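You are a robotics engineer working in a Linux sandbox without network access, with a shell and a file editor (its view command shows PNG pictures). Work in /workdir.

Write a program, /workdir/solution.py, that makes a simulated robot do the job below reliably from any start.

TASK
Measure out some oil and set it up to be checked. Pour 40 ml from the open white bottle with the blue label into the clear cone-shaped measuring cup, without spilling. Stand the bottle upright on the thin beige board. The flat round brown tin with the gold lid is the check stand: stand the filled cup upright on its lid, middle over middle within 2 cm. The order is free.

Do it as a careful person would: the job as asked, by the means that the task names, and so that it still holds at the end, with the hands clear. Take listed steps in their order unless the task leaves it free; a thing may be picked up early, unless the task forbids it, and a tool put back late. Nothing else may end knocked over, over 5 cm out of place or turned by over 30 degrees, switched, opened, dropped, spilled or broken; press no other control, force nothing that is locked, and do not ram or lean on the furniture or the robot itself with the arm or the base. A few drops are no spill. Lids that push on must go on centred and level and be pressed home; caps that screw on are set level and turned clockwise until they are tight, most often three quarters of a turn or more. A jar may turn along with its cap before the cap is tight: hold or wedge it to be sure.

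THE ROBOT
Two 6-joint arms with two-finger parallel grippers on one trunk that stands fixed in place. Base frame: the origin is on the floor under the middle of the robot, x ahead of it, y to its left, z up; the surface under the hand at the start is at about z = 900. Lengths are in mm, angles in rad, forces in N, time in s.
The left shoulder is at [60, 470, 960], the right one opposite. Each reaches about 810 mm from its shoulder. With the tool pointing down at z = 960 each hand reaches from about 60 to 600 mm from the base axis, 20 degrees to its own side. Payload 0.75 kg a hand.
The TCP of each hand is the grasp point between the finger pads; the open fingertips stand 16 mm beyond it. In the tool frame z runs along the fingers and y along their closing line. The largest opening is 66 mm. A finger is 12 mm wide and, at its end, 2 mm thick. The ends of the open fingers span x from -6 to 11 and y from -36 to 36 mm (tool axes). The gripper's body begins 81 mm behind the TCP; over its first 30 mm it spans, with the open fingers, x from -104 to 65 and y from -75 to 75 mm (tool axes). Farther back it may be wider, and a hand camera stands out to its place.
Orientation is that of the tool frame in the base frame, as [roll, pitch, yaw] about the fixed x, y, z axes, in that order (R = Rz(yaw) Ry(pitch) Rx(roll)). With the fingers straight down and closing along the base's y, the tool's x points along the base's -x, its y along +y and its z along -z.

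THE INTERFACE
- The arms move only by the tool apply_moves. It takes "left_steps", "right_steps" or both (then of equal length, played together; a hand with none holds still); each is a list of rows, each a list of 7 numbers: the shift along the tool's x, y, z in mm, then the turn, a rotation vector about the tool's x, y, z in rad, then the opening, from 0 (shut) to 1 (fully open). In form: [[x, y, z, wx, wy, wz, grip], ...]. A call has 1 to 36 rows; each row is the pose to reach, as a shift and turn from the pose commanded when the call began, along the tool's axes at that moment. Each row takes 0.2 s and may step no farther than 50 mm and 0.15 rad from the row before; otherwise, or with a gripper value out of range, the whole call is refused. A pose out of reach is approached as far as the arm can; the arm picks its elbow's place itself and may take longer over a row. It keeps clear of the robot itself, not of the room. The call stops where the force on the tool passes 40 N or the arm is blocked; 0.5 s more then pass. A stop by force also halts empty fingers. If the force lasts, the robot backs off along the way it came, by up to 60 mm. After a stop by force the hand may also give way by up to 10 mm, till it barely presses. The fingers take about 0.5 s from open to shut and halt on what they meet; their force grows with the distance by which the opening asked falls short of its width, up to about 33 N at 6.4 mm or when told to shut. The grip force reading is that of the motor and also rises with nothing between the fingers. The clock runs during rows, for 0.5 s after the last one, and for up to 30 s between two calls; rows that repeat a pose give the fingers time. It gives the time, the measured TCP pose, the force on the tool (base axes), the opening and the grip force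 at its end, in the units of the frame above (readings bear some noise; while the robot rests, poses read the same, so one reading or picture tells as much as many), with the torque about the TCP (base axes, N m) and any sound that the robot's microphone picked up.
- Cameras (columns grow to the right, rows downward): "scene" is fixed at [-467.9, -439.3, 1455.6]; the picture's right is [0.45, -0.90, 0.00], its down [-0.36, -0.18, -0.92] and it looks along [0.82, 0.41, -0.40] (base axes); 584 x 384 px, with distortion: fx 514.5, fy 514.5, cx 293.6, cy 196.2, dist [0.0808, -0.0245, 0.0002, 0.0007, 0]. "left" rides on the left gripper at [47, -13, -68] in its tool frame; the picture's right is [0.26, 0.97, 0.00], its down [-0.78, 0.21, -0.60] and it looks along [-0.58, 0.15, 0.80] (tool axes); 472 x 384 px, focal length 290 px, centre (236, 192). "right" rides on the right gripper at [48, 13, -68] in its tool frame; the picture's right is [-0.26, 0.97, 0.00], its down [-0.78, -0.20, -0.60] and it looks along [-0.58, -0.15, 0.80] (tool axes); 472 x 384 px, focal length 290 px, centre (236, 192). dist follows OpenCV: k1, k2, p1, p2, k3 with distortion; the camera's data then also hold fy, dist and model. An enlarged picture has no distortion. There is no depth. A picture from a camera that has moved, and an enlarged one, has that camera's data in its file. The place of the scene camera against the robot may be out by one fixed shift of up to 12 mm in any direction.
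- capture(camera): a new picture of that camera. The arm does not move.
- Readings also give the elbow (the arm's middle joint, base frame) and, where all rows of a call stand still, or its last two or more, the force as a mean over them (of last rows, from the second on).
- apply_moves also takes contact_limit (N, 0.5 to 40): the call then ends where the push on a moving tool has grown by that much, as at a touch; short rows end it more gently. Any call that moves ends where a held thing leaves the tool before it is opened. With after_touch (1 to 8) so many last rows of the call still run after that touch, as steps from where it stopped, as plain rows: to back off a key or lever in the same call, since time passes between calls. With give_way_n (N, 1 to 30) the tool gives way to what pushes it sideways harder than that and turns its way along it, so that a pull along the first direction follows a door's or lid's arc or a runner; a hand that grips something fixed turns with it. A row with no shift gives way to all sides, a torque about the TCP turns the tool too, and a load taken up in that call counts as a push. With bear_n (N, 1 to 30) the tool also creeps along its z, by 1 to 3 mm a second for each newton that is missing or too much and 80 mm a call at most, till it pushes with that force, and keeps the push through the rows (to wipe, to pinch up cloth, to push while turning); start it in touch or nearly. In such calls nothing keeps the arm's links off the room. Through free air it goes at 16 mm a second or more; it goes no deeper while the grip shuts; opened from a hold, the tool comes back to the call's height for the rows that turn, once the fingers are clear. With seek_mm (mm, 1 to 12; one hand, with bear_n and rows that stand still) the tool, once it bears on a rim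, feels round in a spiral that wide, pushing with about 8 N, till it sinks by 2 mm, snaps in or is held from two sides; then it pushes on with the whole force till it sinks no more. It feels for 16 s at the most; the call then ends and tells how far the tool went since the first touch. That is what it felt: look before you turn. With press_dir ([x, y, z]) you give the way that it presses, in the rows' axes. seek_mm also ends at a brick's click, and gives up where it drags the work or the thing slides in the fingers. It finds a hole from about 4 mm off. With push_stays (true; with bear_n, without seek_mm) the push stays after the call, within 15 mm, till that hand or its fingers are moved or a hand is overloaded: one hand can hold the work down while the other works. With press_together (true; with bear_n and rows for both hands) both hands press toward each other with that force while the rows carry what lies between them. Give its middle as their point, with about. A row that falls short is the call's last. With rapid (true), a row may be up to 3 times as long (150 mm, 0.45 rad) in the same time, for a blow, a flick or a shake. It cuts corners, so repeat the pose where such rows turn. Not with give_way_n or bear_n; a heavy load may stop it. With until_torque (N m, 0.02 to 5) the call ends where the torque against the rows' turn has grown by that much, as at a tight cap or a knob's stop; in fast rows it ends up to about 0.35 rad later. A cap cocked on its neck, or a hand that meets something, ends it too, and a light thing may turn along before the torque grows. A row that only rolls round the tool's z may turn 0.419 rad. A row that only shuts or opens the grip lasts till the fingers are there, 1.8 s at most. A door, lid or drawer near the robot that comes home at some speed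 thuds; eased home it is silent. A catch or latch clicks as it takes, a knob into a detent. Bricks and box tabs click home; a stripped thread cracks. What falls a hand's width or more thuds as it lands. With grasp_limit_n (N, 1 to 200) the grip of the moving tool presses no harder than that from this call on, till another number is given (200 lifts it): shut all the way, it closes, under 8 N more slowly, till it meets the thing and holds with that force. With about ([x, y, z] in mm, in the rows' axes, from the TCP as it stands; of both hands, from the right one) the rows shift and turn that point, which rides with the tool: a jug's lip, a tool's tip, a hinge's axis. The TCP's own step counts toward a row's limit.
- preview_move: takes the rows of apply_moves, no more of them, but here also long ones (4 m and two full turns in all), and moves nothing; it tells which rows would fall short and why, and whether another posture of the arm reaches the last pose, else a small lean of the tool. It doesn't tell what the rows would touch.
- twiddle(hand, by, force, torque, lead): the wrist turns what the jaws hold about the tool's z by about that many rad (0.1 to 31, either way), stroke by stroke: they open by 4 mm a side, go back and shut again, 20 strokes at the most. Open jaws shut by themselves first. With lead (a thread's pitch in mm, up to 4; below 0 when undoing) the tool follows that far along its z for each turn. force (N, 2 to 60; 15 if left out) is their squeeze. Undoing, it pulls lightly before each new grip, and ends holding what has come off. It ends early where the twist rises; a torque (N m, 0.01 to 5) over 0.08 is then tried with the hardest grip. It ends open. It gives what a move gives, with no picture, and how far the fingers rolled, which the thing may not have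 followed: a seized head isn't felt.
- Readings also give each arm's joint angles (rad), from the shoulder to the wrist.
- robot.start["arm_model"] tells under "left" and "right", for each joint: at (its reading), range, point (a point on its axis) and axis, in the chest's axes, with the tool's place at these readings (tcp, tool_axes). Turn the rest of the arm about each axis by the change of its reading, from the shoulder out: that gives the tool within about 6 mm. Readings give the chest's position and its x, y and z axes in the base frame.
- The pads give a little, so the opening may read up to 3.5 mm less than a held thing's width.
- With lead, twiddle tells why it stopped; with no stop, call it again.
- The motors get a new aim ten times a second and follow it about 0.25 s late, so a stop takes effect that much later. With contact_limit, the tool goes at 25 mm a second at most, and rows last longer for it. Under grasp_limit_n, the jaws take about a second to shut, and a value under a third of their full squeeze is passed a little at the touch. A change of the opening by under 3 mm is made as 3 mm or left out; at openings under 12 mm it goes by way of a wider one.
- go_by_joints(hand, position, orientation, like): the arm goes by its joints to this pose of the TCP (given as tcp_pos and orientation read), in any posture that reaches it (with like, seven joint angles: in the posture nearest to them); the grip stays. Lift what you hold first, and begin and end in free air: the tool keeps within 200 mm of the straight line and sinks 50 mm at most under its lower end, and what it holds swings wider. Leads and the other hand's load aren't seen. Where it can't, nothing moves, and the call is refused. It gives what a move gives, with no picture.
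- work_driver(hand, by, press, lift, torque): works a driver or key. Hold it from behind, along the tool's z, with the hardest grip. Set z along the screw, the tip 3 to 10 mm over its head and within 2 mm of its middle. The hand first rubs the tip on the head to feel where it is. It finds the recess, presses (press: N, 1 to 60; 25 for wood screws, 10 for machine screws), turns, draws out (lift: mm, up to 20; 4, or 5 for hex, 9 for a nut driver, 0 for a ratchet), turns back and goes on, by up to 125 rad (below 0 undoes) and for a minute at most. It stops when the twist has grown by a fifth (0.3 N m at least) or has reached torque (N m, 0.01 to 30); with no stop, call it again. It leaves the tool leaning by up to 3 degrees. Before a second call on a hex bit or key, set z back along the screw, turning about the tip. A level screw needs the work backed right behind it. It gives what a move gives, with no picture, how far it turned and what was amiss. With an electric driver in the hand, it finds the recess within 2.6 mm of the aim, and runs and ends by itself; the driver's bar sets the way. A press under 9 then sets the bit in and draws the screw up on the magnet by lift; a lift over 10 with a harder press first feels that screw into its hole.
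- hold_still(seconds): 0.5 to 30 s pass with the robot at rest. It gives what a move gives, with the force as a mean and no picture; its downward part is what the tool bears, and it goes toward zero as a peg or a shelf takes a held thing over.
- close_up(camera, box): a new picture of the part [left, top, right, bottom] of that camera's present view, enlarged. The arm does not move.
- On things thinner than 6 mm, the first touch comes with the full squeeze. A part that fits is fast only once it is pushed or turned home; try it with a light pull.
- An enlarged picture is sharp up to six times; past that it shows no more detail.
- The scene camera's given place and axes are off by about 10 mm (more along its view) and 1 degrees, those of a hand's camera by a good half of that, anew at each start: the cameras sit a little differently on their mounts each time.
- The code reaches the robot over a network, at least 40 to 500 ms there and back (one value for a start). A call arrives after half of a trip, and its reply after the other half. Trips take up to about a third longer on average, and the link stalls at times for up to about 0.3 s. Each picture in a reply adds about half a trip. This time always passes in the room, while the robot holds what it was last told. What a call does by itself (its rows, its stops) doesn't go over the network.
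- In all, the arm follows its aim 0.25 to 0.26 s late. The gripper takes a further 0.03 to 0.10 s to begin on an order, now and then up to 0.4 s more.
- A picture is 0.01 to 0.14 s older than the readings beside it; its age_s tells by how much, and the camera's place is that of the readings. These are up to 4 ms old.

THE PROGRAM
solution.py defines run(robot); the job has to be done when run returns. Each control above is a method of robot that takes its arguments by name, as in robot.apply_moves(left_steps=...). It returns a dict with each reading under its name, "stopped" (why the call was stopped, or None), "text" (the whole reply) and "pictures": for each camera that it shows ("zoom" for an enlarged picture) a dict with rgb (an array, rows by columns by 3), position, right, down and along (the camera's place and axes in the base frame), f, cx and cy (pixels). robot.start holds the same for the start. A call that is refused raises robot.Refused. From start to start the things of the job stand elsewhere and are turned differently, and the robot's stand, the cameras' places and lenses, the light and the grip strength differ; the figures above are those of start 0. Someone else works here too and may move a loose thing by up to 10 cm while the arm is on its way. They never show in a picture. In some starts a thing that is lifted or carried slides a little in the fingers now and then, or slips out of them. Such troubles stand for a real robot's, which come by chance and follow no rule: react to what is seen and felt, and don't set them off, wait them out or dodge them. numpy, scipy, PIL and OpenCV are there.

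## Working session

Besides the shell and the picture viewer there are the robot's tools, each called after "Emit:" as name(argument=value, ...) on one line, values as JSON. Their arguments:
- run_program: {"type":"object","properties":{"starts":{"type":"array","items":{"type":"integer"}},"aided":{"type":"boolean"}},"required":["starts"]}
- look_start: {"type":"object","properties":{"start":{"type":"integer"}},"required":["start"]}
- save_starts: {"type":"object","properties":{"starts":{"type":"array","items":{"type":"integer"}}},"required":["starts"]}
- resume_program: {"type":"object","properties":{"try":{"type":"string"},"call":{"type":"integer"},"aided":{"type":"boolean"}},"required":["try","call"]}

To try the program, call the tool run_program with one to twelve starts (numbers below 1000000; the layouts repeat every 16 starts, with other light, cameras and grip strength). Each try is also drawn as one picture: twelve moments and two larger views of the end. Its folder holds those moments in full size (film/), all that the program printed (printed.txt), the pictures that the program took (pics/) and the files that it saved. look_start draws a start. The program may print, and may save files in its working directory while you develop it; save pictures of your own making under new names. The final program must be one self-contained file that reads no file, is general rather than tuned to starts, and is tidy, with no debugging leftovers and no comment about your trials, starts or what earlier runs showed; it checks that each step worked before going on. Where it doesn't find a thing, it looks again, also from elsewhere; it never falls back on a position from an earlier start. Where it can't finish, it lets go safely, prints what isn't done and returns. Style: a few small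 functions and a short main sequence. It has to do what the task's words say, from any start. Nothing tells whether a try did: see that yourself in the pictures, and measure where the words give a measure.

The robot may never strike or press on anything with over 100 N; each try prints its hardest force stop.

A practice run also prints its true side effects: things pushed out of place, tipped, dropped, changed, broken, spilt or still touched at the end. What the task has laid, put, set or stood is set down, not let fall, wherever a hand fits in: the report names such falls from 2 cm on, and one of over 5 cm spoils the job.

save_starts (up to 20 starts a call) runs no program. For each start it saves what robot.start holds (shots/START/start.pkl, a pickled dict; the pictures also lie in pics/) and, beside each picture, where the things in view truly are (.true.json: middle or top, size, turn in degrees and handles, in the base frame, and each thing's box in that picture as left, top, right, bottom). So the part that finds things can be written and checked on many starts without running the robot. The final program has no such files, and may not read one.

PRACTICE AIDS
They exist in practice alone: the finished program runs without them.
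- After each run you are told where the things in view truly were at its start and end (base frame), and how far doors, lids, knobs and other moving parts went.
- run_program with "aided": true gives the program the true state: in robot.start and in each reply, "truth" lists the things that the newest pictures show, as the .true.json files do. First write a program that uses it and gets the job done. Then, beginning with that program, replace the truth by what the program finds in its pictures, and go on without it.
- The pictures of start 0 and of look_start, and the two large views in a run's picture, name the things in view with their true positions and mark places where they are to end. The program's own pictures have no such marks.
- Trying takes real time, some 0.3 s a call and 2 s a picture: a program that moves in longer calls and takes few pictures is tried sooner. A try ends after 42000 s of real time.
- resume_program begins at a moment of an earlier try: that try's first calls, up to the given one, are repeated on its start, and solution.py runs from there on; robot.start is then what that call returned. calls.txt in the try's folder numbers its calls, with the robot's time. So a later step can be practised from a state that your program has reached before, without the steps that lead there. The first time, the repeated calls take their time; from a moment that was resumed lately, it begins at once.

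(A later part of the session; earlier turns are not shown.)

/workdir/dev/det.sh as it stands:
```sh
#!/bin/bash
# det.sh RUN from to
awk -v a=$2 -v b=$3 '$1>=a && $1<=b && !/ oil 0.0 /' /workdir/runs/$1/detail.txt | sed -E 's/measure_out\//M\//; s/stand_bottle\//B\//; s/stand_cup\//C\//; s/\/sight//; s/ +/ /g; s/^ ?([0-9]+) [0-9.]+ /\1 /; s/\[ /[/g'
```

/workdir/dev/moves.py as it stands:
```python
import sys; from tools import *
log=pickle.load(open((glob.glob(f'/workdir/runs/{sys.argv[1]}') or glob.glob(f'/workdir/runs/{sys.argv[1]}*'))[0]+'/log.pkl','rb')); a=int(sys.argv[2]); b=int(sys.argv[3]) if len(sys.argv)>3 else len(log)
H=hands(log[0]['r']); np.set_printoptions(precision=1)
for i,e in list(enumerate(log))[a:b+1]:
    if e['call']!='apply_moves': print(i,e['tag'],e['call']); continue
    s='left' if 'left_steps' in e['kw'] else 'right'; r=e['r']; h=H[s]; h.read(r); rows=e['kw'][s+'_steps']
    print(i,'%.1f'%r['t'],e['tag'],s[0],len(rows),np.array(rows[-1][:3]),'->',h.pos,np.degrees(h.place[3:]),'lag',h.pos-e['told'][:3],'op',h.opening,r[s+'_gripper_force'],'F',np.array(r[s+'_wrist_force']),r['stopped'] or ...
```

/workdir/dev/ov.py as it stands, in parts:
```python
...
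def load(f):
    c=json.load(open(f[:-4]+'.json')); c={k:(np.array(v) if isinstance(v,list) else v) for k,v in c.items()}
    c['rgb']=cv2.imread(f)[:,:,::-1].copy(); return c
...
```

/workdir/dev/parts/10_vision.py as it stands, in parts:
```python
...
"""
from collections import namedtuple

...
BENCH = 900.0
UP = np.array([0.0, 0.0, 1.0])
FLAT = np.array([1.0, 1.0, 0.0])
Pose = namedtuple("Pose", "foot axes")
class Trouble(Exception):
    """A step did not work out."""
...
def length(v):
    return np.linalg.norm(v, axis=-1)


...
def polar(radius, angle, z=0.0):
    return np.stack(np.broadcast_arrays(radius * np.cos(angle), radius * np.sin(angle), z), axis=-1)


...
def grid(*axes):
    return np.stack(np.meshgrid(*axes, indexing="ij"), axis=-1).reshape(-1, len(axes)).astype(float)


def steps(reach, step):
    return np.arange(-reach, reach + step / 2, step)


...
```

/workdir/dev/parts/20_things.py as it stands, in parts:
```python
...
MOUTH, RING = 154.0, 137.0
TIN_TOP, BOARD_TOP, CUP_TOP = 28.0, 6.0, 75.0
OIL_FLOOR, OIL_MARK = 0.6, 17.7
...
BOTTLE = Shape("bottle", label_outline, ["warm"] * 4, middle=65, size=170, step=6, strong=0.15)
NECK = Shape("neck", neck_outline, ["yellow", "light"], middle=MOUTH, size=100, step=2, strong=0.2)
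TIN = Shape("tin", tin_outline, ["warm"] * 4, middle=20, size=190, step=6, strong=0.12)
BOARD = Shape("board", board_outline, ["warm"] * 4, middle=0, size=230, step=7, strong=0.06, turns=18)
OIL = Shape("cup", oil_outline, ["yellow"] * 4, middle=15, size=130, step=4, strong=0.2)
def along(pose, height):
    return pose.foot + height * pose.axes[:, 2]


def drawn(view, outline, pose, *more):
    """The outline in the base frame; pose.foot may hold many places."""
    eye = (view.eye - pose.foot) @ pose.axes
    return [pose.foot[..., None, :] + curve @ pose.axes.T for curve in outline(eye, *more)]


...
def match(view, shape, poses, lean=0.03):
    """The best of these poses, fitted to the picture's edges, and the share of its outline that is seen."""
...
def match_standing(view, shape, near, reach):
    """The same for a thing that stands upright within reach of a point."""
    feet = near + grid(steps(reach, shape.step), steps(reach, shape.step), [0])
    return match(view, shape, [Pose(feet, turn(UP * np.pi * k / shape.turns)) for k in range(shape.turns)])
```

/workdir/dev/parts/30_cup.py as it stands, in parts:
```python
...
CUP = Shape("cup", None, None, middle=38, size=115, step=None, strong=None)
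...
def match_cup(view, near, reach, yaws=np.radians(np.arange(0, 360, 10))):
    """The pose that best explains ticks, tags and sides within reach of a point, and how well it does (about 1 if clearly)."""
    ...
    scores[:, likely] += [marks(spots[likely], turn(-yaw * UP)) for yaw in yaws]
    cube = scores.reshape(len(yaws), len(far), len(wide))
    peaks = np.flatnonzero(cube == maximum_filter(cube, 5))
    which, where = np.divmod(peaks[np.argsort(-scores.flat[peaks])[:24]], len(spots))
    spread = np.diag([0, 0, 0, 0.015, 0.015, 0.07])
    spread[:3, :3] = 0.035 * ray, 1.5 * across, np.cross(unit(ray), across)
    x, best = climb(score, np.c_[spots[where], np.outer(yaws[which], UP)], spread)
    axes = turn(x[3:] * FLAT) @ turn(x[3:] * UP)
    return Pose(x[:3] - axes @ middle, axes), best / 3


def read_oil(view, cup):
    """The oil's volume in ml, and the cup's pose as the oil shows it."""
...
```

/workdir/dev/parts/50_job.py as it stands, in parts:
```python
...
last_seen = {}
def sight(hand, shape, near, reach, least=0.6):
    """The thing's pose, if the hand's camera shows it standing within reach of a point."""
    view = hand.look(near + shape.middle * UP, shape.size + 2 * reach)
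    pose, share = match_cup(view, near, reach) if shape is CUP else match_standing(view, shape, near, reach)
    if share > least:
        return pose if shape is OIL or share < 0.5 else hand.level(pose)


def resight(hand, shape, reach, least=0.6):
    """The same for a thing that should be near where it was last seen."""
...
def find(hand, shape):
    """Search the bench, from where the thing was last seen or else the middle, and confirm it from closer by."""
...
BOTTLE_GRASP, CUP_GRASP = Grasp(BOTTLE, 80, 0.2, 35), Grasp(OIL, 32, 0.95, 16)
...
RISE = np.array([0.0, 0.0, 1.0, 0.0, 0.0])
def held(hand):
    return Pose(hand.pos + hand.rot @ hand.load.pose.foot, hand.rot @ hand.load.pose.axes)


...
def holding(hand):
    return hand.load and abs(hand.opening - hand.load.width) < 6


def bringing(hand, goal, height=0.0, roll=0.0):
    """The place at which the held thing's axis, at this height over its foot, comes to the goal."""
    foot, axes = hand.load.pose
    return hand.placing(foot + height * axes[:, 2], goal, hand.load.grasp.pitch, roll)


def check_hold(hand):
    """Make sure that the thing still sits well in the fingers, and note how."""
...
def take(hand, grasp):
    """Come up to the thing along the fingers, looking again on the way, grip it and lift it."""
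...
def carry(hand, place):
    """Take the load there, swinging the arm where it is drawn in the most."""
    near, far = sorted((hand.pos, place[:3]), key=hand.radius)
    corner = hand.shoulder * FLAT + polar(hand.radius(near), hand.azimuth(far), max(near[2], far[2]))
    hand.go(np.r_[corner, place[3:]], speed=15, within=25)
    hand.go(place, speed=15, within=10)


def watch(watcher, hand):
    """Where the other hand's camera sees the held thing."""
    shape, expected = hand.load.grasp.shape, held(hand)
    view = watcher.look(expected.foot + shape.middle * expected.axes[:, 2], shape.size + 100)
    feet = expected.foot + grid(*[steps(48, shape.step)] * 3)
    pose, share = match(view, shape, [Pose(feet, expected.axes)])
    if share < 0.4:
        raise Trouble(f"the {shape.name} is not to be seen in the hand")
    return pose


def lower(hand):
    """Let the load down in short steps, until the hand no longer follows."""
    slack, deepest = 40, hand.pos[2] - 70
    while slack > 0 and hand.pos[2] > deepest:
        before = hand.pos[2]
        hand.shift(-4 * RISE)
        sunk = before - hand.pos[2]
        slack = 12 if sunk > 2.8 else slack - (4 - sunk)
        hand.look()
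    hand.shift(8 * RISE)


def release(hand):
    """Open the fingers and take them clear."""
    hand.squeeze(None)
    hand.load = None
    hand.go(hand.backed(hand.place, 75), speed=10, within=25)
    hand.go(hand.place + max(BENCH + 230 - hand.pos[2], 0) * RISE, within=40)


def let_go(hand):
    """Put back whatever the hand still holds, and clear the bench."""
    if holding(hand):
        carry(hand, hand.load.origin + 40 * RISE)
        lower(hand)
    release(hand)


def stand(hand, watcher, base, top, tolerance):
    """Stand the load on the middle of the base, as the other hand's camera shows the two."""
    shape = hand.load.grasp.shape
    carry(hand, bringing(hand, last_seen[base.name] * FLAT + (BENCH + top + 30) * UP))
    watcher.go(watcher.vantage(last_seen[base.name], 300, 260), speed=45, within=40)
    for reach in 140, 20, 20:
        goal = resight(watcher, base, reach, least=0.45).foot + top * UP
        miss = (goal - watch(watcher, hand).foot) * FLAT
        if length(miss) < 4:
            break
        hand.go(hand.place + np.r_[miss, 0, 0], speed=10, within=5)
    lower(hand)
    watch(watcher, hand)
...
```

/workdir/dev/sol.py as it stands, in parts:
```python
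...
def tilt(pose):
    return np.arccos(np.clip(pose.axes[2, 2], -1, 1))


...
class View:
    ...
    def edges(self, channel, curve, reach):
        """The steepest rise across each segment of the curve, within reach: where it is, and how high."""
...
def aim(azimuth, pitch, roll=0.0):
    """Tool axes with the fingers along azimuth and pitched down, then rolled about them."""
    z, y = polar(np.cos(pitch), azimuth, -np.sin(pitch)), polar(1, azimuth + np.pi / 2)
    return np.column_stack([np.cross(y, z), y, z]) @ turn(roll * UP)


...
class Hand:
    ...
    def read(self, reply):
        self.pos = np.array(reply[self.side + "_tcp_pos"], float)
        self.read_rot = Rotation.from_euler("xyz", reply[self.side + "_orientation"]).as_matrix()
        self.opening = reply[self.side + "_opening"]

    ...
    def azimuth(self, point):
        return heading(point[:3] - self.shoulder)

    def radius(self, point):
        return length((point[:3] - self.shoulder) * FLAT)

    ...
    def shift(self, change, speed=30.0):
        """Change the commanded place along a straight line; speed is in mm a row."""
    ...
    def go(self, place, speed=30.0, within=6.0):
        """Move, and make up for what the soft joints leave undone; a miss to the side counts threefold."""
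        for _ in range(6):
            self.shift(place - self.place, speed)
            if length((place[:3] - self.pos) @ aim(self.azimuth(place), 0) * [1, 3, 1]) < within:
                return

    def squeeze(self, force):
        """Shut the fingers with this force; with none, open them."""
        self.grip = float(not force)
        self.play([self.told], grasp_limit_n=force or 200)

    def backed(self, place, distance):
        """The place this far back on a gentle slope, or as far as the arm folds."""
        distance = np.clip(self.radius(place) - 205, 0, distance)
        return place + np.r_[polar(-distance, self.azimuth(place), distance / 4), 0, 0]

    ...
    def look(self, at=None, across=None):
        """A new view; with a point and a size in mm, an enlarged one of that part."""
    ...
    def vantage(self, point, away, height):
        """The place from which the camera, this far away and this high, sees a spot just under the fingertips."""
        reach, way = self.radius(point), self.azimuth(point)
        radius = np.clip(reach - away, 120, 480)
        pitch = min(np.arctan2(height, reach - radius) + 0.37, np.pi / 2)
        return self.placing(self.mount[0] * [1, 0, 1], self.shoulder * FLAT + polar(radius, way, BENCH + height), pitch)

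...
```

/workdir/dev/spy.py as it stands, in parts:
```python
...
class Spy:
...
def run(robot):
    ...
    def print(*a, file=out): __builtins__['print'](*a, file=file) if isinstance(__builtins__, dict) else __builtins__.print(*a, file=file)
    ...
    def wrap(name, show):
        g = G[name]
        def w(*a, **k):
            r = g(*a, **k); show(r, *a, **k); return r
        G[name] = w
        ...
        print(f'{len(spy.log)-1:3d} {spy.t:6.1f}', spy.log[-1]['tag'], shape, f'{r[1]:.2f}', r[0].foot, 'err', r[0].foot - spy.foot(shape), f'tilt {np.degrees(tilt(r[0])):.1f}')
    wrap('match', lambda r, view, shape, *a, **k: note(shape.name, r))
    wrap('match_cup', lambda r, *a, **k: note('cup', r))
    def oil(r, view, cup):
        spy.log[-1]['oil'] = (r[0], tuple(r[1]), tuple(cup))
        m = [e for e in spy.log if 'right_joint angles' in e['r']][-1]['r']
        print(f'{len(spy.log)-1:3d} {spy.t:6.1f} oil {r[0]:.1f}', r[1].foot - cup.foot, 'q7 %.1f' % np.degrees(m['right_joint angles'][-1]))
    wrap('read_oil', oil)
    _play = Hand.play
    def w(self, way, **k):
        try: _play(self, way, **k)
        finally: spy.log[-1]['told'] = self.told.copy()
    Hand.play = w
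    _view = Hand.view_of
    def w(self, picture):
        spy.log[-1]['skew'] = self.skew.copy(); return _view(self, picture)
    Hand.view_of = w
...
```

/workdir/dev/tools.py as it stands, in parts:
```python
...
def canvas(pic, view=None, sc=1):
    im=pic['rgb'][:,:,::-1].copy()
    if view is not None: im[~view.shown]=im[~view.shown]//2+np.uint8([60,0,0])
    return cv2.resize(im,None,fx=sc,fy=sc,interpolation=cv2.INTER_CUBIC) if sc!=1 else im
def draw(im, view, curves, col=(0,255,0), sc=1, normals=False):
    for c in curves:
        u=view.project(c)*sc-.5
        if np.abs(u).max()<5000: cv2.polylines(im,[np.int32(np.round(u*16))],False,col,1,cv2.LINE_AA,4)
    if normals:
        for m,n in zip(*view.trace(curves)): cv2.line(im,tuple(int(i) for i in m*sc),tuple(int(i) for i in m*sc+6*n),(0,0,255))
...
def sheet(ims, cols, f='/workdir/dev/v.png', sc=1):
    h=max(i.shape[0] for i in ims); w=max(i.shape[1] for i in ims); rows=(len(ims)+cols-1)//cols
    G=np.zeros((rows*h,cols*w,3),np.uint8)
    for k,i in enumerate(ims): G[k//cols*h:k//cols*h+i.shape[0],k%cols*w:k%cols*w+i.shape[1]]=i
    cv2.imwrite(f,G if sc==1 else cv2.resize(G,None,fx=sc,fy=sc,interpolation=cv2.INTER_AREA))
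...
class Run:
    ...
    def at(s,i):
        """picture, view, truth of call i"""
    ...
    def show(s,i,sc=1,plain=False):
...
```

```bash
cd /workdir/dev; sed -i 's|best / 3|best / 2.4|' parts/30_cup.py
sed -i 's/^from collections import namedtuple/from collections import namedtuple\nfrom contextlib import suppress/' parts/10_vision.py
python - <<'E'
s=open('parts/50_job.py').read()
a=s.index('def watch(watcher, hand)')
s=s[:a]+'''def lower(hand):
    """Let the load down in short steps, until the hand no longer follows. At first its joints stick."""
    slack, heights = 30, [hand.pos[2]] * 2
    while slack > 0 and heights[0] - heights[-1] < 90:
        hand.shift(-4 * RISE)
        heights.append(hand.pos[2])
        slack = 7 if heights[-3] - heights[-1] > 6.5 else slack - 4 + heights[-2] - heights[-1]
    hand.shift(8 * RISE)


def release(hand):
    """Open the fingers and take them clear."""
    hand.squeeze(None)
    hand.load = None
    hand.go(hand.backed(hand.place, 75), speed=10, within=25)
    hand.go(hand.place + max(BENCH + 230 - hand.pos[2], 0) * RISE, within=40)


def let_go(hand):
    """Put back whatever the hand still holds, and clear the bench."""
    if holding(hand):
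        with suppress(Trouble):
            carry(hand, hand.load.origin + 40 * RISE)
        with suppress(Trouble):
            lower(hand)
    with suppress(Trouble):
        release(hand)


def off_middle(watcher, shape, near, base, gap=0.0):
    """The way from a thing to the middle of its base, given how far it is above that."""
    middle = along(resight(watcher, base, 20, least=0.35), TOPS[base.name])
    near = near * FLAT + (middle[2] + gap) * UP
    view = watcher.look(near + shape.middle * UP, shape.size + 80)
    pose, share = match_standing(view, shape, near, 48)
    if share < 0.35:
        raise Trouble(f"the {shape.name} is not to be seen over the {base.name}")
    ray = pose.foot - view.eye
    return (middle - view.eye - ray * (near - view.eye)[2] / ray[2]) * FLAT


def stand(hand, watcher, base, tolerance):
    """Stand the load on the middle of the base, as the other hand's camera shows the two."""
    shape, top = hand.load.grasp.shape, BENCH + TOPS[base.name]
    place = bringing(hand, last_seen[base.name] * FLAT + (top + 25) * UP)
    carry(hand, place)
    check_hold(hand)
    watcher.go(watcher.vantage(last_seen[base.name], 300, 260), speed=45, within=40)
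    resight(watcher, base, 140, least=0.45)
    foot = held(hand).foot
    miss = off_middle(watcher, shape, foot, base, gap=foot[2] - top)
    for _ in range(3):
        hand.go(place, speed=10, within=10)
        place = place + np.r_[miss, 0, 0]
        hand.go(place, speed=10, within=5)
        lower(hand)
        foot = last_seen[shape.name] = held(hand).foot
        miss = off_middle(watcher, shape, foot, base)
        if length(miss) < 8:
            break
    release(hand)
    miss = length(off_middle(watcher, shape, foot, base))
    if miss > tolerance:
        raise Trouble(f"the {shape.name} stands off the middle of the {base.name}")
    print(f"The {shape.name} stands on the {base.name}, {miss:.0f} mm from its middle.")


# ---------------------------------------------------------------- pouring

DOSE = 40.0
TIP = np.radians([0.0, 0.0, 0.0, 0.0, -1.0])


def over(hand, cup):
    """The place from which the bottle's mouth tips over the middle of the cup."""
    return bringing(hand, cup.foot + 122 * UP, MOUTH + 2, -np.pi / 2) * [1, 1, 1, 1, 0]


def off_course(hand, view, place, reach):
    """How the hand has to move to bring the mouth, as the view shows it, where this place should put it."""
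    foot, axes = held(hand)
    ought = Pose(foot + place[:3] - hand.pos, axes)
    pose, share = match(view, NECK, [Pose(ought.foot + grid(*[steps(reach, NECK.step)] * 3), axes)], lean=0.05)
    if share < 0.25:
        raise Trouble("the bottle's mouth is not to be seen")
    return np.r_[along(ought, MOUTH) - along(pose, MOUTH), 0, 0]


def gauge(watcher, cup):
    """A view of the cup and the mouth above it, and the oil in the cup in ml."""
    view = watcher.look(cup.foot + 80 * UP, 200)
    volume = read_oil(view, cup)[0]
    if not volume and match_cup(view, cup.foot, 5)[1] < 0.5:
        raise Trouble("the cup is no longer where it was")
    return view, volume


def trickle(hand, watcher, cup):
    """Tip on while the oil runs too slowly and back while it runs too fast, until the dose is nearly in."""
    (view, volume), gain = gauge(watcher, cup), 0.0
    while volume + gain < DOSE - 0.5:
        if hand.place[4] < -2.0:
            raise Trouble("no more oil comes")
        wanted = np.clip((DOSE - volume) / 4, 0.8, 5)
        miss = off_course(hand, view, over(hand, cup), 18)
        hand.shift(np.clip(0.25 * (wanted - gain) + 0.08 * wanted, -1.5, 1.0) * TIP + 0.6 * miss * (length(miss) > 6))
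        before, (view, volume) = volume, gauge(watcher, cup)
        gain = max(volume - before, 0)


def observe(watcher):
    find(watcher, CUP)
    return resight(watcher, CUP, 20)


def pour(hand, watcher, cup):
    """Bring the bottle's mouth over the cup and fill that up to the dose. Returns the volume."""
    for _ in range(2):
        cup = sight(watcher, CUP, cup.foot, 20) or observe(watcher)
        aside = np.r_[polar(45, hand.azimuth(cup.foot) - np.pi / 2), 0, 0]
        carry(hand, over(hand, cup) + aside)
    check_hold(hand)
    place = over(hand, cup) + aside
    try:
        hand.go(place + 40 * TIP, speed=15)
        place = place + off_course(hand, watcher.look(cup.foot + 170 * UP, 220), place, 40)
        hand.go(place - aside + 50 * TIP, speed=10)
        for _ in range(4):
            trickle(hand, watcher, cup)
            hand.shift(-6 * TIP)
            hand.robot.hold_still(seconds=2)
            volume = gauge(watcher, cup)[1]
            if volume > DOSE - 1.5:
                return volume
            hand.shift(5 * TIP)
        raise Trouble("the cup does not fill")
    finally:
        hand.shift((np.degrees(hand.told[4]) + 40) * TIP, speed=15)
        hand.go(place, speed=15, within=15)


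# ---------------------------------------------------------------- the job

def measure_out(left, right):
    """pour 40 ml of oil into the cup"""
    find(right, BOARD)
    cup = observe(left)
    take(right, BOTTLE_GRASP)
    print(f"The cup holds {pour(right, left, cup):.0f} ml.")


def stand_bottle(left, right):
    """stand the bottle on the board"""
    release(left)
    if not right.load:
        find(right, BOARD)
        take(right, BOTTLE_GRASP)
    stand(right, left, BOARD, tolerance=30)


def stand_cup(left, right):
    """stand the cup on the tin"""
    right.go(right.home, speed=45, within=60)
    find(left, TIN)
    take(left, CUP_GRASP)
    stand(left, right, TIN, tolerance=15)


def attempt(step, left, right):
    for _ in range(4):
        try:
            step(left, right)
            return True
        except (Trouble, left.robot.Refused) as trouble:
            print(f"Trouble: {trouble}.")
            let_go(right)
            let_go(left)
    return False


def run(robot):
    last_seen.clear()
    left, right = Hand(robot, "left"), Hand(robot, "right")
    to_do = [measure_out, stand_bottle, stand_cup]
    while to_do and attempt(to_do[0], left, right):
        del to_do[0]
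    for step in to_do:
        print(f"Not done: {step.__doc__}.")
'''
open('parts/50_job.py','w').write(s)
s=open('parts/20_things.py').read()
s=s.replace("TIN_TOP, BOARD_TOP, CUP_TOP = 28.0, 6.0, 75.0",'TOPS = {"tin": 28.0, "board": 6.0}').replace("TIN_TOP",'TOPS["tin"]').replace("BOARD_TOP",'TOPS["board"]').replace('middle=MOUTH, size=100, step=2,','middle=MOUTH, size=100, step=2.5,')
open('parts/20_things.py','w').write(s)
s=open('spy.py').read()
s=s.replace("    _play = Hand.play","""    def om(r, watcher, shape, near, base, gap=0):
        print(f'{len(spy.log)-1:3d} {spy.t:6.1f} MISS', shape.name, r[:2], 'true', (spy.foot(base.name) - spy.foot(shape.name))[:2], f'gap {gap:.0f}')
    wrap('off_middle', om)
    def oc(r, hand, view, place, reach):
        spy.log[-1]['miss'] = r
        print(f'{len(spy.log)-1:3d} {spy.t:6.1f} COURSE', r[:3], 'roll %.1f' % np.degrees(hand.place[4]))
    wrap('off_course', oc)
    _play = Hand.play""")
open('spy.py','w').write(s)
E
grep -n "CUP_TOP" parts/*; ./build.sh dev/spy.py; python -c "import sol"; cat > t.py <<'E'
from tools import *
np.set_printoptions(precision=1)
ims=[]
for n,ii in (('017_start1',(201,229,231,233,249,283,287)),('017_start2',None)):
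    R=Run(n)
    if ii is None: ii=[i for i,e in enumerate(R.log) if 'stand_cup/take' in e['tag'] and e.get('fits')][:7]
    for i in ii:
        pic,v,T=R.at(i); c=foot(T,'cup'); old=R.log[i]['fits'][0]
        p,sh=match_standing(v,OIL,old[1][0]*FLAT+c[2]*UP,30); print(n,i,R.log[i]['tag'],'%.2f'%sh,p.foot-c,'old %.2f'%old[2],old[1][0]-c)
        im=canvas(pic); draw(im,v,drawn(v,oil_outline,p)); ims.append(im)
sheet(ims,5,sc=.6)
E
python t.py
```

```text
017_start1 201 stand_cup/take/find/sight 0.72 [ 11.3  12.7 -16.6] old 0.62 [ 12.3  11.3 -18.8]
017_start1 229 stand_cup/take/sight 0.65 [ 3.2  5.9 -9.9] old 0.75 [  4.4   4.6 -12.3]
017_start1 231 stand_cup/take/sight 0.33 [ 0.3  7.5 -4.3] old 0.38 [ 1.6  5.5 -9. ]
017_start1 233 stand_cup/take/sight 0.42 [ 0.8  5.5 -6.5] old 0.42 [ 1.2  4.8 -8.1]
017_start1 249 stand_cup/stand/watch 0.45 [-4.5 20.3 -6.8] old 0.50 [-11.    3.5   4.3]
017_start1 283 stand_cup/stand/watch 0.45 [-16.5   1.1   6.8] old 0.42 [-13.8   6.9   0.5]
017_start1 287 stand_cup/stand/sight 0.75 [-16.1   3.    5.8] old 0.60 [-13.4   6.8   2.4]
017_start2 216 stand_cup/take/find/sight 1.00 [ 22.9   2.6 -21.7] old 1.00 [ 25.    0.2 -26.1]
017_start2 218 stand_cup/take/find/sight 0.75 [ 12.7   8.1 -13.4] old 0.78 [ 15.6   3.8 -19.7]
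017_start2 220 stand_cup/take/sight 0.62 [ 3.2  3.4 -8.3] old 0.55 [  5.2  -0.3 -14.2]
017_start2 223 stand_cup/take/sight 0.42 [ 2.6  0.5 -7.9] old 0.55 [ 3.2 -0.6 -9.7]
017_start2 225 stand_cup/take/sight 0.60 [ 1.5 -0.2 -5.7] old 0.68 [ 2.3 -1.6 -8.7]
017_start2 232 stand_cup/take/check_hold 0.55 [-0.7 -1.3 -3. ] old 0.55 [-0.6 -0.2 -3.1]
017_start2 291 stand_cup/take/find/sight 0.85 [  9.5  16.3 -16.8] old 0.70 [ 31.3   7.9 -36.2]
```

View /workdir/dev/v.png

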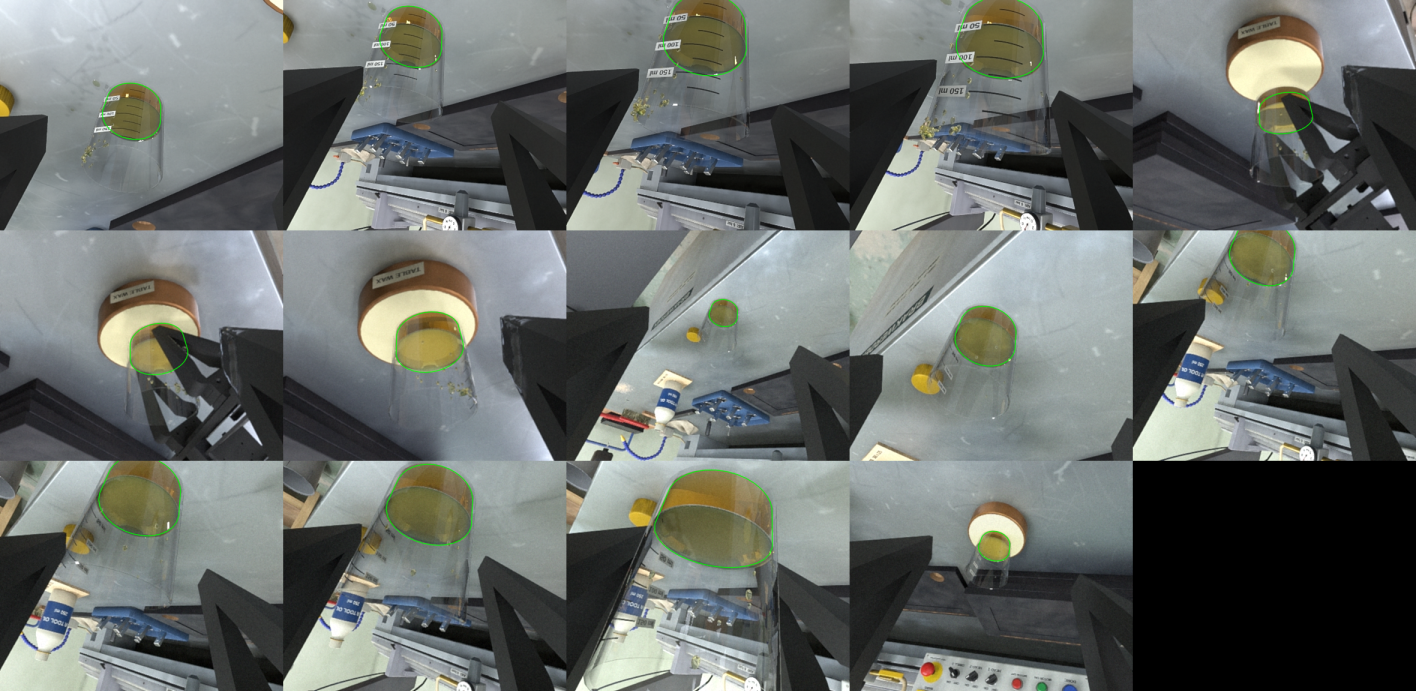

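Emit:
run_program(starts=[13,1], aided=true)

```text
start 13: the program ran to its end; ended at 188 s after 166 calls; force stops 0; side effects: none; picture: runs/019_start13/film.png
truly, at the start (base frame, mm): oil bottle middle [301.0, -227.0, 979.0], turned -46.0 degrees; measuring cup middle [299.0, -51.0, 938.0], turned -35.0 degrees; batch board middle [374.0, -354.0, 903.0], turned 168.0 degrees; wax tin middle [355.0, 156.0, 914.0], turned 56.0 degrees; lid middle [300.0, -130.0, 908.0], turned -90.0 degrees; hinge arm middle [547.0, -329.0, 940.0], turned to -0.0 degrees (shut 0.0, open 100.0); hinge arm middle [547.0, -411.0, 940.0], turned to -0.0 degrees (shut 0.0, open 100.0); cup hinge middle [565.0, -328.0, 910.0], turned -88.0 degrees; door panel middle [644.0, 328.0, 963.0], turned -90.0 degrees; hinge arm middle [625.0, -329.0, 940.0], turned to -0.0 degrees (shut 0.0, open 100.0); cup hinge middle [565.0, -412.0, 910.0], turned -93.0 degrees; door panel middle [644.0, 331.0, 945.0], turned -91.0 degrees; door panel middle [645.0, 337.0, 927.0], turned -89.0 degrees
truly, at the end (base frame, mm): oil bottle middle [301.0, -227.0, 979.0], turned -46.0 degrees; measuring cup middle [299.0, -51.0, 938.0], turned -35.0 degrees; batch board middle [374.0, -354.0, 903.0], turned 168.0 degrees; wax tin middle [355.0, 156.0, 914.0], turned 56.0 degrees; lid middle [300.0, -130.0, 908.0], turned -90.0 degrees; hinge arm middle [547.0, -329.0, 940.0], turned to -0.0 degrees (shut 0.0, open 100.0); hinge arm middle [547.0, -411.0, 940.0], turned to -0.0 degrees (shut 0.0, open 100.0); cup hinge middle [565.0, -328.0, 910.0], turned -88.0 degrees; cup hinge middle [565.0, -412.0, 910.0], turned -93.0 degrees; hinge arm middle [625.0, -329.0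, 940.0], turned to -0.0 degrees (shut 0.0, open 100.0); hinge arm middle [625.0, -412.0, 940.0], turned to -0.0 degrees (shut 0.0, open 100.0)
truly, parts that move: hinge arm turns from 0 (shut) to 100 (open) degrees: -0 at the start, -0 to -0 on the way, -0 at the end; hinge arm turns from 0 (shut) to 100 (open) degrees: -0 at the start, -0 to -0 on the way, -0 at the end; hinge arm turns from 0 (shut) to 100 (open) degrees: -0 at the start, -0 to -0 on the way, -0 at the end; hinge arm turns from 0 (shut) to 100 (open) degrees: -0 at the start, -0 to -0 on the way, -0 at the end; hinge arm turns from 0 (shut) to 100 (open) degrees: -0 at the start, -0 to -0 on the way, -0 at the end; drill head slides from 0 (shut) to 192 (open) mm: -0 at the start, -0 to -0 on the way, -0 at the end; drill bit turns from 0 (shut) to 360 (open) degrees: 0 at the start, 0 to 0 on the way, 0 at the end; third depth wheel turns from 0 (shut) to 180 (open) degrees: 180 at the start, 180 to 180 on the way, 180 at the end
23 Trouble: the bottle is no longer where it was.
74 Trouble: the bottle is not to be seen.
125 Trouble: the bottle is not to be seen.
160 Trouble: the bottle is no longer where it was.
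166 Not done: pour 40 ml of oil into the cup.
166 Not done: stand the bottle on the board.
166 Not done: stand the cup on the tin.

start 1: the program ran to its end; ended at 297 s after 265 calls; force stops 0; side effects: none; picture: runs/019_start1/film.png
truly, at the start (base frame, mm): oil bottle middle [428.0, -139.0, 979.0], turned -135.0 degrees; measuring cup middle [393.0, -36.0, 938.0], turned -120.0 degrees; batch board middle [332.0, -409.0, 903.0], turned 63.0 degrees; wax tin middle [365.0, 156.0, 914.0], turned -15.0 degrees; lid middle [300.0, -130.0, 908.0], turned -90.0 degrees; hinge arm middle [547.0, -329.0, 940.0], turned to -0.0 degrees (shut 0.0, open 100.0); hinge arm middle [547.0, -411.0, 940.0], turned to -0.0 degrees (shut 0.0, open 100.0); cup hinge middle [565.0, -328.0, 910.0], turned -88.0 degrees; door panel middle [644.0, 328.0, 963.0], turned -90.0 degrees; hinge arm middle [625.0, -329.0, 940.0], turned to -0.0 degrees (shut 0.0, open 100.0); door panel middle [644.0, 331.0, 945.0], turned -91.0 degrees; cup hinge middle [565.0, -412.0, 910.0], turned -93.0 degrees; door panel middle [645.0, 337.0, 927.0], turned -89.0 degrees
truly, at the end (base frame, mm): oil bottle middle [329.0, -406.0, 985.0], turned 179.0 degrees; measuring cup middle [364.0, 159.0, 966.0], turned -104.0 degrees; batch board middle [332.0, -409.0, 903.0], turned 63.0 degrees; wax tin middle [365.0, 156.0, 914.0], turned -15.0 degrees; lid middle [300.0, -130.0, 908.0], turned -90.0 degrees; door panel middle [644.0, 328.0, 963.0], turned -90.0 degrees; door panel middle [644.0, 331.0, 945.0], turned -91.0 degrees; door panel middle [645.0, 337.0, 927.0], turned -89.0 degrees; bored door panel middle [640.0, -65.0, 909.0], turned -89.0 degrees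; door panel middle [645.0, 340.0, 909.0], turned -90.0 degrees; hinge arm middle [547.0, -329.0, 940.0], turned to -0.0 degrees (shut 0.0, open 100.0)
truly, parts that move: hinge arm turns from 0 (shut) to 100 (open) degrees: -0 at the start, -0 to -0 on the way, -0 at the end; hinge arm turns from 0 (shut) to 100 (open) degrees: -0 at the start, -0 to -0 on the way, -0 at the end; hinge arm turns from 0 (shut) to 100 (open) degrees: -0 at the start, -0 to -0 on the way, -0 at the end; hinge arm turns from 0 (shut) to 100 (open) degrees: -0 at the start, -0 to -0 on the way, -0 at the end; hinge arm turns from 0 (shut) to 100 (open) degrees: -0 at the start, -0 to -0 on the way, -0 at the end; hinge arm turns from 0 (shut) to 100 (open) degrees: -0 at the start, -0 to -0 on the way, -0 at the end; drill bit turns from 0 (shut) to 360 (open) degrees: 0 at the start, 0 to 0 on the way, 0 at the end; drill head slides from 0 (shut) to 192 (open) mm: -0 at the start, -0 to -0 on the way, -0 at the end
152 The cup holds 40 ml.
194 The bottle stands on the board, 5 mm from its middle.
265 The cup stands on the tin, 4 mm from its middle.
```

```bash
cd /workdir/dev; ./det.sh 019_start13 0 60 | head -24; python - <<'E'
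from tools import *
R=Run('019_start13'); ii=[i for i,e in enumerate(R.log) if e.get('fits') and e['fits'][0][0]=='bottle'][:8]
sheet([R.show(i) for i in ii],4,sc=.8)
E
```

```text
2 M/find board 0.15 [487.7 102.4 900.8] err [113.7 456.4 0.8] tilt 1.2
4 M/find board 0.69 [348.9 -330.3 897.8] err [-25.1 23.7 -2.2] tilt 6.0
6 M/find board 1.00 [366.9 -352.9 900.2] err [-7.1 1.1 0.2] tilt 0.3
8 M/observe/find cup 0.87 [291.8 -33.5 905.6] err [-7.2 17.5 5.6] tilt 1.0
10 M/observe/find cup 0.90 [291.1 -42.6 902.1] err [-7.9 8.4 2.1] tilt 1.1
11 M/observe cup 1.02 [293.5 -45.8 905.5] err [-5.5 5.2 5.5] tilt 0.9
13 M/take/find bottle 0.09 [560.8 63.4 907.6] err [259.8 290.4 7.6] tilt 0.2
15 M/take/find bottle 0.59 [296.1 -222.8 902.7] err [-4.9 4.2 2.7] tilt 0.7
17 M/take/find bottle 0.64 [294.1 -226.8 902.2] err [-6.9 0.2 2.2] tilt 0.4
19 M/take bottle 0.54 [306.4 -243.4 907.6] err [5.4 -16.4 7.6] tilt 4.2
21 M/take bottle 0.46 [315.7 -250.7 907.8] err [14.7 -23.7 7.8] tilt 0.4
23 M/take bottle 0.34 [316.3 -250.7 907.6] err [15.3 -23.7 7.6] tilt 1.4
23 Trouble: the bottle is no longer where it was.
31 M/find board 1.00 [360.5 -350.5 901.3] err [-13.5 3.5 1.3] tilt 2.3
33 M/find board 0.98 [364.1 -343.8 902.9] err [-9.9 10.2 2.9] tilt 0.2
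35 M/observe/find cup 0.89 [293.8 -47. 899.3] err [-5.2 4. -0.7] tilt 1.3
37 M/observe/find cup 0.97 [288.1 -47.5 900.4] err [-10.9 3.5 0.4] tilt 0.8
38 M/observe cup 1.06 [291.4 -50.3 901.2] err [-7.6 0.7 1.2] tilt 0.5
40 M/take/find bottle 0.41 [286. -213. 902.2] err [-15. 14. 2.2] tilt 0.9
42 M/take/find bottle 0.54 [286.5 -213. 898.7] err [-14.5 14. -1.3] tilt 0.4
44 M/take/find bottle 0.59 [286.7 -219.6 904.4] err [-14.3 7.4 4.4] tilt 0.4
46 M/take/find bottle 0.07 [316.4 -412.5 899.9] err [15.4 -185.5 -0.1] tilt 1.0
48 M/take/find bottle 0.39 [501. -408.4 914.3] err [200. -181.4 14.3] tilt 3.7
50 M/take/find bottle 0.61 [287.3 -218.3 902. ] err [-13.7 8.7 2. ] tilt 0.5
```

View /workdir/dev/v.png

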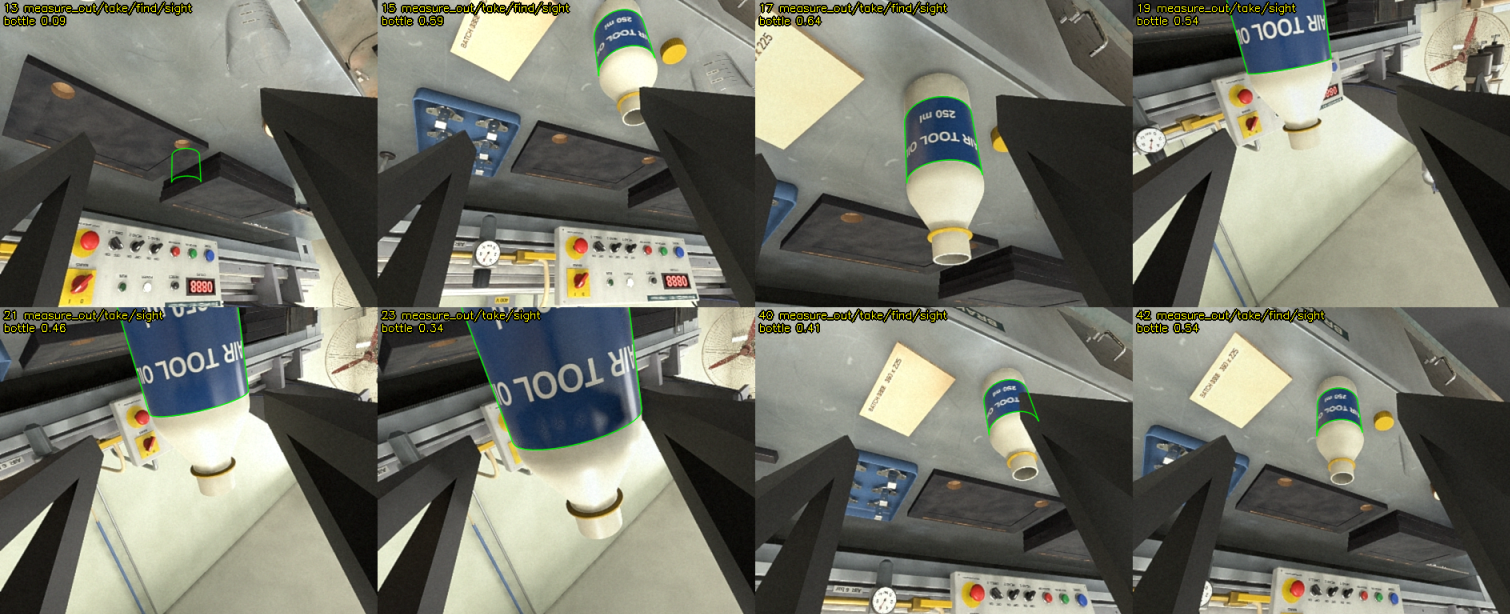

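```bash
cd /workdir/dev; python moves.py 019_start13 16 24; python - <<'E'
from tools import *
R=Run('019_start13')
np.set_printoptions(precision=2)
for i in (17,19,21,23,42):
    pic,v,T=R.at(i); p=Pose(*R.log[i]['fits'][0][1]); print(i,'skew',np.degrees(Rotation.from_matrix(R.hand.skew).as_rotvec()),'tcp',R.hand.pos, foot(T,'bottle'))
    w2=np.log((v.rgb[...,0]+25)/(v.rgb[...,2]+25))
    for ch in v.warm,w2,v.yellow:
        print('   ',[np.percentile(v.edges(ch,c,2)[1],[25,50,75]) for c in drawn(v,label_outline,p)])
for i in (16,18,20,22): print(np.degrees(R.log[i]['r']['right_joint angles']))
print(R.H['right'].mount[0],R.H['right'].given_mount[0])
E
```

```text
16 20.9 measure_out/take/find/go r 3 [57.2 20.7 53.4] -> [ 188.7 -339.3 1089.4] [66.4  2.3] lag [1.6 0.2 0. ] op 66.0 0.1 F [5.3 2.1 7.6]  
17 measure_out/take/find/sight close_up
18 23.6 measure_out/take/go r 8 [-13.7   2.6  85.5] -> [ 217.4 -304.  1021.8] [9.5 2.3] lag [-0.7  0.7  5.4] op 66.0 0.1 F [-5.3 -5.5  7.7]  
19 measure_out/take/sight close_up
20 25.5 measure_out/take/go r 3 [  2.8 -24.6  36.8] -> [ 258.9 -297.7 1004.7] [11.1  6.3] lag [-1.4 -1.8 -1.3] op 66.0 0.0 F [-5.1 -6.8 -3.6]  
21 measure_out/take/sight close_up
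22 27.4 measure_out/take/go r 4 [-3.9 -1.1 37.6] -> [ 288.4 -275.  1001.5] [10.1  6.6] lag [-1.3 -2.7 -0.7] op 66.0 0.1 F [-7.3 -7.7  1.7]  
23 measure_out/take/sight close_up
24 28.7 let_go/release/squeeze r 1 [0. 0. 0.] -> [ 288.9 -274.6 1001.8] [10.1  6.6] lag [-0.8 -2.3 -0.4] op 66.0 0.1 F [-8.1 -6.9  2.7]  
17 skew [ 5.46  1.41 -2.44] tcp [ 188.29 -339.36 1088.04] [ 301. -227.  900.]
    [array([0.11, 0.15, 0.17]), array([0.03, 0.03, 0.04]), array([0.08, 0.12, 0.18]), array([0.07, 0.09, 0.1 ])]
    [array([0.36, 0.54, 0.68]), array([0.1 , 0.12, 0.14]), array([0.24, 0.45, 0.74]), array([0.25, 0.3 , 0.33])]
    [array([0.24, 0.32, 0.36]), array([0.06, 0.08, 0.1 ]), array([0.19, 0.3 , 0.4 ]), array([0.16, 0.19, 0.22])]
19 skew [ 5.41  1.05 -2.4 ] tcp [ 217.72 -303.87 1021.3 ] [ 301. -227.  900.]
    [array([0., 0., 0.]), array([0.  , 0.09, 0.13]), array([0.11, 0.13, 0.15]), array([0.  , 0.08, 0.11])]
    [array([0., 0., 0.]), array([0.  , 0.23, 0.31]), array([0.37, 0.48, 0.53]), array([0.  , 0.25, 0.25])]
    [array([0., 0., 0.]), array([0.  , 0.15, 0.19]), array([0.24, 0.29, 0.32]), array([0.  , 0.15, 0.16])]
21 skew [ 6.14  1.16 -6.57] tcp [ 259.66 -297.09 1004.94] [ 301. -227.  900.]
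    [array([0., 0., 0.]), array([0.04, 0.1 , 0.14]), array([0.09, 0.12, 0.16]), array([0.  , 0.05, 0.09])]
    [array([0., 0., 0.]), array([0.17, 0.28, 0.3 ]), array([0.29, 0.43, 0.59]), array([0.  , 0.16, 0.22])]
    [array([0., 0., 0.]), array([0.11, 0.17, 0.19]), array([0.17, 0.26, 0.33]), array([0.  , 0.1 , 0.14])]
23 skew [ 6.14  1.16 -6.57] tcp [ 289.25 -274.18 1001.15] [ 301. -227.  900.]
    [array([0., 0., 0.]), array([0.02, 0.1 , 0.15]), array([0.07, 0.13, 0.17]), array([0.  , 0.  , 0.03])]
    [array([0., 0., 0.]), array([0.04, 0.19, 0.32]), array([0.21, 0.48, 0.61]), array([0.  , 0.  , 0.08])]
    [array([0., 0., 0.]), array([0.02, 0.13, 0.2 ]), array([0.15, 0.3 , 0.35]), array([0.  , 0.  , 0.06])]
42 skew [ 3.94  0.22 -5.95] tcp [ 171.46 -330.68 1152.62] [ 301. -227.  900.]
    [array([0.11, 0.14, 0.16]), array([0.02, 0.02, 0.05]), array([0.07, 0.1 , 0.16]), array([0.05, 0.07, 0.09])]
    [array([0.37, 0.51, 0.61]), array([0.06, 0.08, 0.17]), array([0.2 , 0.33, 0.7 ]), array([0.16, 0.3 , 0.32])]
    [array([0.24, 0.31, 0.36]), array([0.06, 0.08, 0.11]), array([0.15, 0.25, 0.38]), array([0.12, 0.18, 0.2 ])]
[ 45.61 -49.1    0.   125.42  -0.11  80.21   2.29]
[ 46.41 -70.02   0.   172.17  -1.78  -2.69   4.13]
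[ 40.79 -48.99   0.   170.91  -0.29 -20.8    6.47]
[ 40.39 -32.77   0.   166.62  -0.29 -33.58   6.82]
[ 45.    14.99 -62.31] [ 47.32  12.46 -68.36]
```

```bash
cd /workdir/dev; cat > takes.py <<'E'
import sys; from tools import *
np.set_printoptions(precision=1)
for n in sys.argv[1:]:
    R=Run(n); out=''
    for i,e in enumerate(R.log):
        if e.get('fits') and (e['tag'].endswith('take/sight') or e['tag'].endswith('take/check_hold')):
            name,pose,share=e['fits'][0]; pic,v,T=R.at(i); h=R.hand; A=aim(h.azimuth(h.pos),0)[:,[2,1,0]]*[1,1,-1]
            p=Pose(*pose); g=along(p,80 if name=='bottle' else 32)
            print(n,i,name,'%.2f'%share,'r %.0f'%h.radius(h.pos),'rel',(g-h.pos)@A,'err',(p.foot-foot(T,name))@A,'skew',np.degrees(Rotation.from_matrix(h.skew).as_rotvec()),'t%.1f'%np.degrees(tilt(p)))
E
python takes.py 019_start13 019_start1 017_start2 017_start3
```

```text
019_start13 19 bottle 0.54 r 229 rel [104.5 -28.6 -33.9] err [ -8.2 -15.2   7.6] skew [ 5.4  1.1 -2.4] t4.2
019_start13 21 bottle 0.46 r 264 rel [ 72.4  -1.2 -17.2] err [ -4.4 -27.5   7.8] skew [ 6.1  1.2 -6.6] t0.4
019_start13 23 bottle 0.34 r 301 rel [ 36.1   2.3 -13.6] err [ -3.8 -27.9   7.6] skew [ 6.1  1.2 -6.6] t1.4
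019_start13 156 bottle 0.52 r 230 rel [102.4 -35.9 -31.4] err [ -9.9 -18.6   7.7] skew [ 4.   0.9 -6.1] t0.8
019_start13 158 bottle 0.46 r 262 rel [ 73.9  -3.1 -15.5] err [ -4.9 -24.2   8.6] skew [ 4.1  0.8 -6.9] t0.4
019_start13 160 bottle 0.32 r 301 rel [ 36.7   0.7 -15.1] err [ -4.  -26.1   8.1] skew [ 4.1  0.8 -6.9] t1.2
019_start1 21 bottle 0.52 r 380 rel [101.4 -48.8 -36.5] err [-13.7 -51.2   4.9] skew [ 6.6  0.7 -2.6] t2.0
019_start1 24 bottle 0.45 r 416 rel [ 77.1  12.3 -21.5] err [  1.8 -44.3   6.4] skew [ 7.   0.5 -4.5] t0.8
019_start1 27 bottle 0.39 r 460 rel [ 34.5   5.9 -13.7] err [ -0.9 -36.8   6.7] skew [ 7.   0.5 -4.5] t0.4
019_start1 34 bottle 0.39 r 499 rel [ 4.5 -2.1 -3. ] err [ -3.  -27.    8.9] skew [ 7.   0.5 -4.5] t2.8
019_start1 207 cup 0.70 r 487 rel [107.9 -13.1 -34.9] err [ 0.1  8.3 -4.5] skew [-0.1 -2.8  0. ] t0.9
019_start1 209 cup 0.65 r 528 rel [ 65.   -2.8 -14. ] err [-2.2  6.9 -4.1] skew [-0.1 -2.8  0. ] t0.9
019_start1 211 cup 0.62 r 561 rel [ 32.1  -2.3 -11.8] err [-2.4  5.3 -4.7] skew [-0.1 -2.8  0. ] t1.1
019_start1 217 cup 0.33 r 598 rel [ 3.2  0.9 -1.1] err [-3.   4.1 -3.3] skew [-0.1 -2.8  0. ] t11.7
017_start2 24 bottle 0.41 r 372 rel [115.4  40.9 -35. ] err [-0.1 17.  -9.8] skew [0. 0. 0.] t2.4
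017_start2 26 bottle 0.61 r 416 rel [ 74.2   1.7 -10. ] err [ 3.  16.5 -6.9] skew [0. 0. 0.] t1.9
017_start2 28 bottle 0.50 r 455 rel [ 35.4  -0.7 -12.1] err [ 2.9 13.9 -5.8] skew [0. 0. 0.] t2.5
017_start2 34 bottle 0.29 r 489 rel [ 2.6 -1.2  0.4] err [ 4.3 12.1 -3.3] skew [0. 0. 0.] t2.2
017_start2 220 cup 0.55 r 454 rel [ 57.5 -12.3 -86.9] err [  2.8   4.4 -14.2] skew [0. 0. 0.] t0.9
017_start2 223 cup 0.55 r 476 rel [ 34.6  -1.2 -54.5] err [ 2.   2.5 -9.7] skew [0. 0. 0.] t1.6
017_start2 225 cup 0.68 r 494 rel [ 19.2   0.4 -30.7] err [ 2.5  1.2 -8.7] skew [0. 0. 0.] t2.6
017_start2 232 cup 0.55 r 518 rel [-2.9 -0.5  0. ] err [-0.1 -0.6 -3.1] skew [0. 0. 0.] t5.6
017_start2 305 cup 0.50 r 359 rel [ 68.2  -6.5 -90.1] err [ 12.7   6.6 -15.6] skew [0. 0. 0.] t5.1
017_start2 307 cup 0.50 r 385 rel [ 33.5  -3.5 -48.9] err [ 3.8  2.5 -9.2] skew [0. 0. 0.] t4.4
017_start2 309 cup 0.55 r 403 rel [ 19.6  -0.1 -29.4] err [ 3.6  0.7 -7.6] skew [0. 0. 0.] t5.0
017_start2 316 cup 0.47 r 425 rel [ 0.6 -0.1  1.6] err [-1.3 -2.4  0.8] skew [0. 0. 0.] t12.1
017_start2 383 cup 0.42 r 366 rel [ 54.1 -12.8 -83.1] err [  7.4   4.  -15.8] skew [0. 0. 0.] t4.0
017_start2 385 cup 0.50 r 385 rel [ 39.1  -4.3 -61.3] err [  5.5   2.5 -11.2] skew [0. 0. 0.] t4.9
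```

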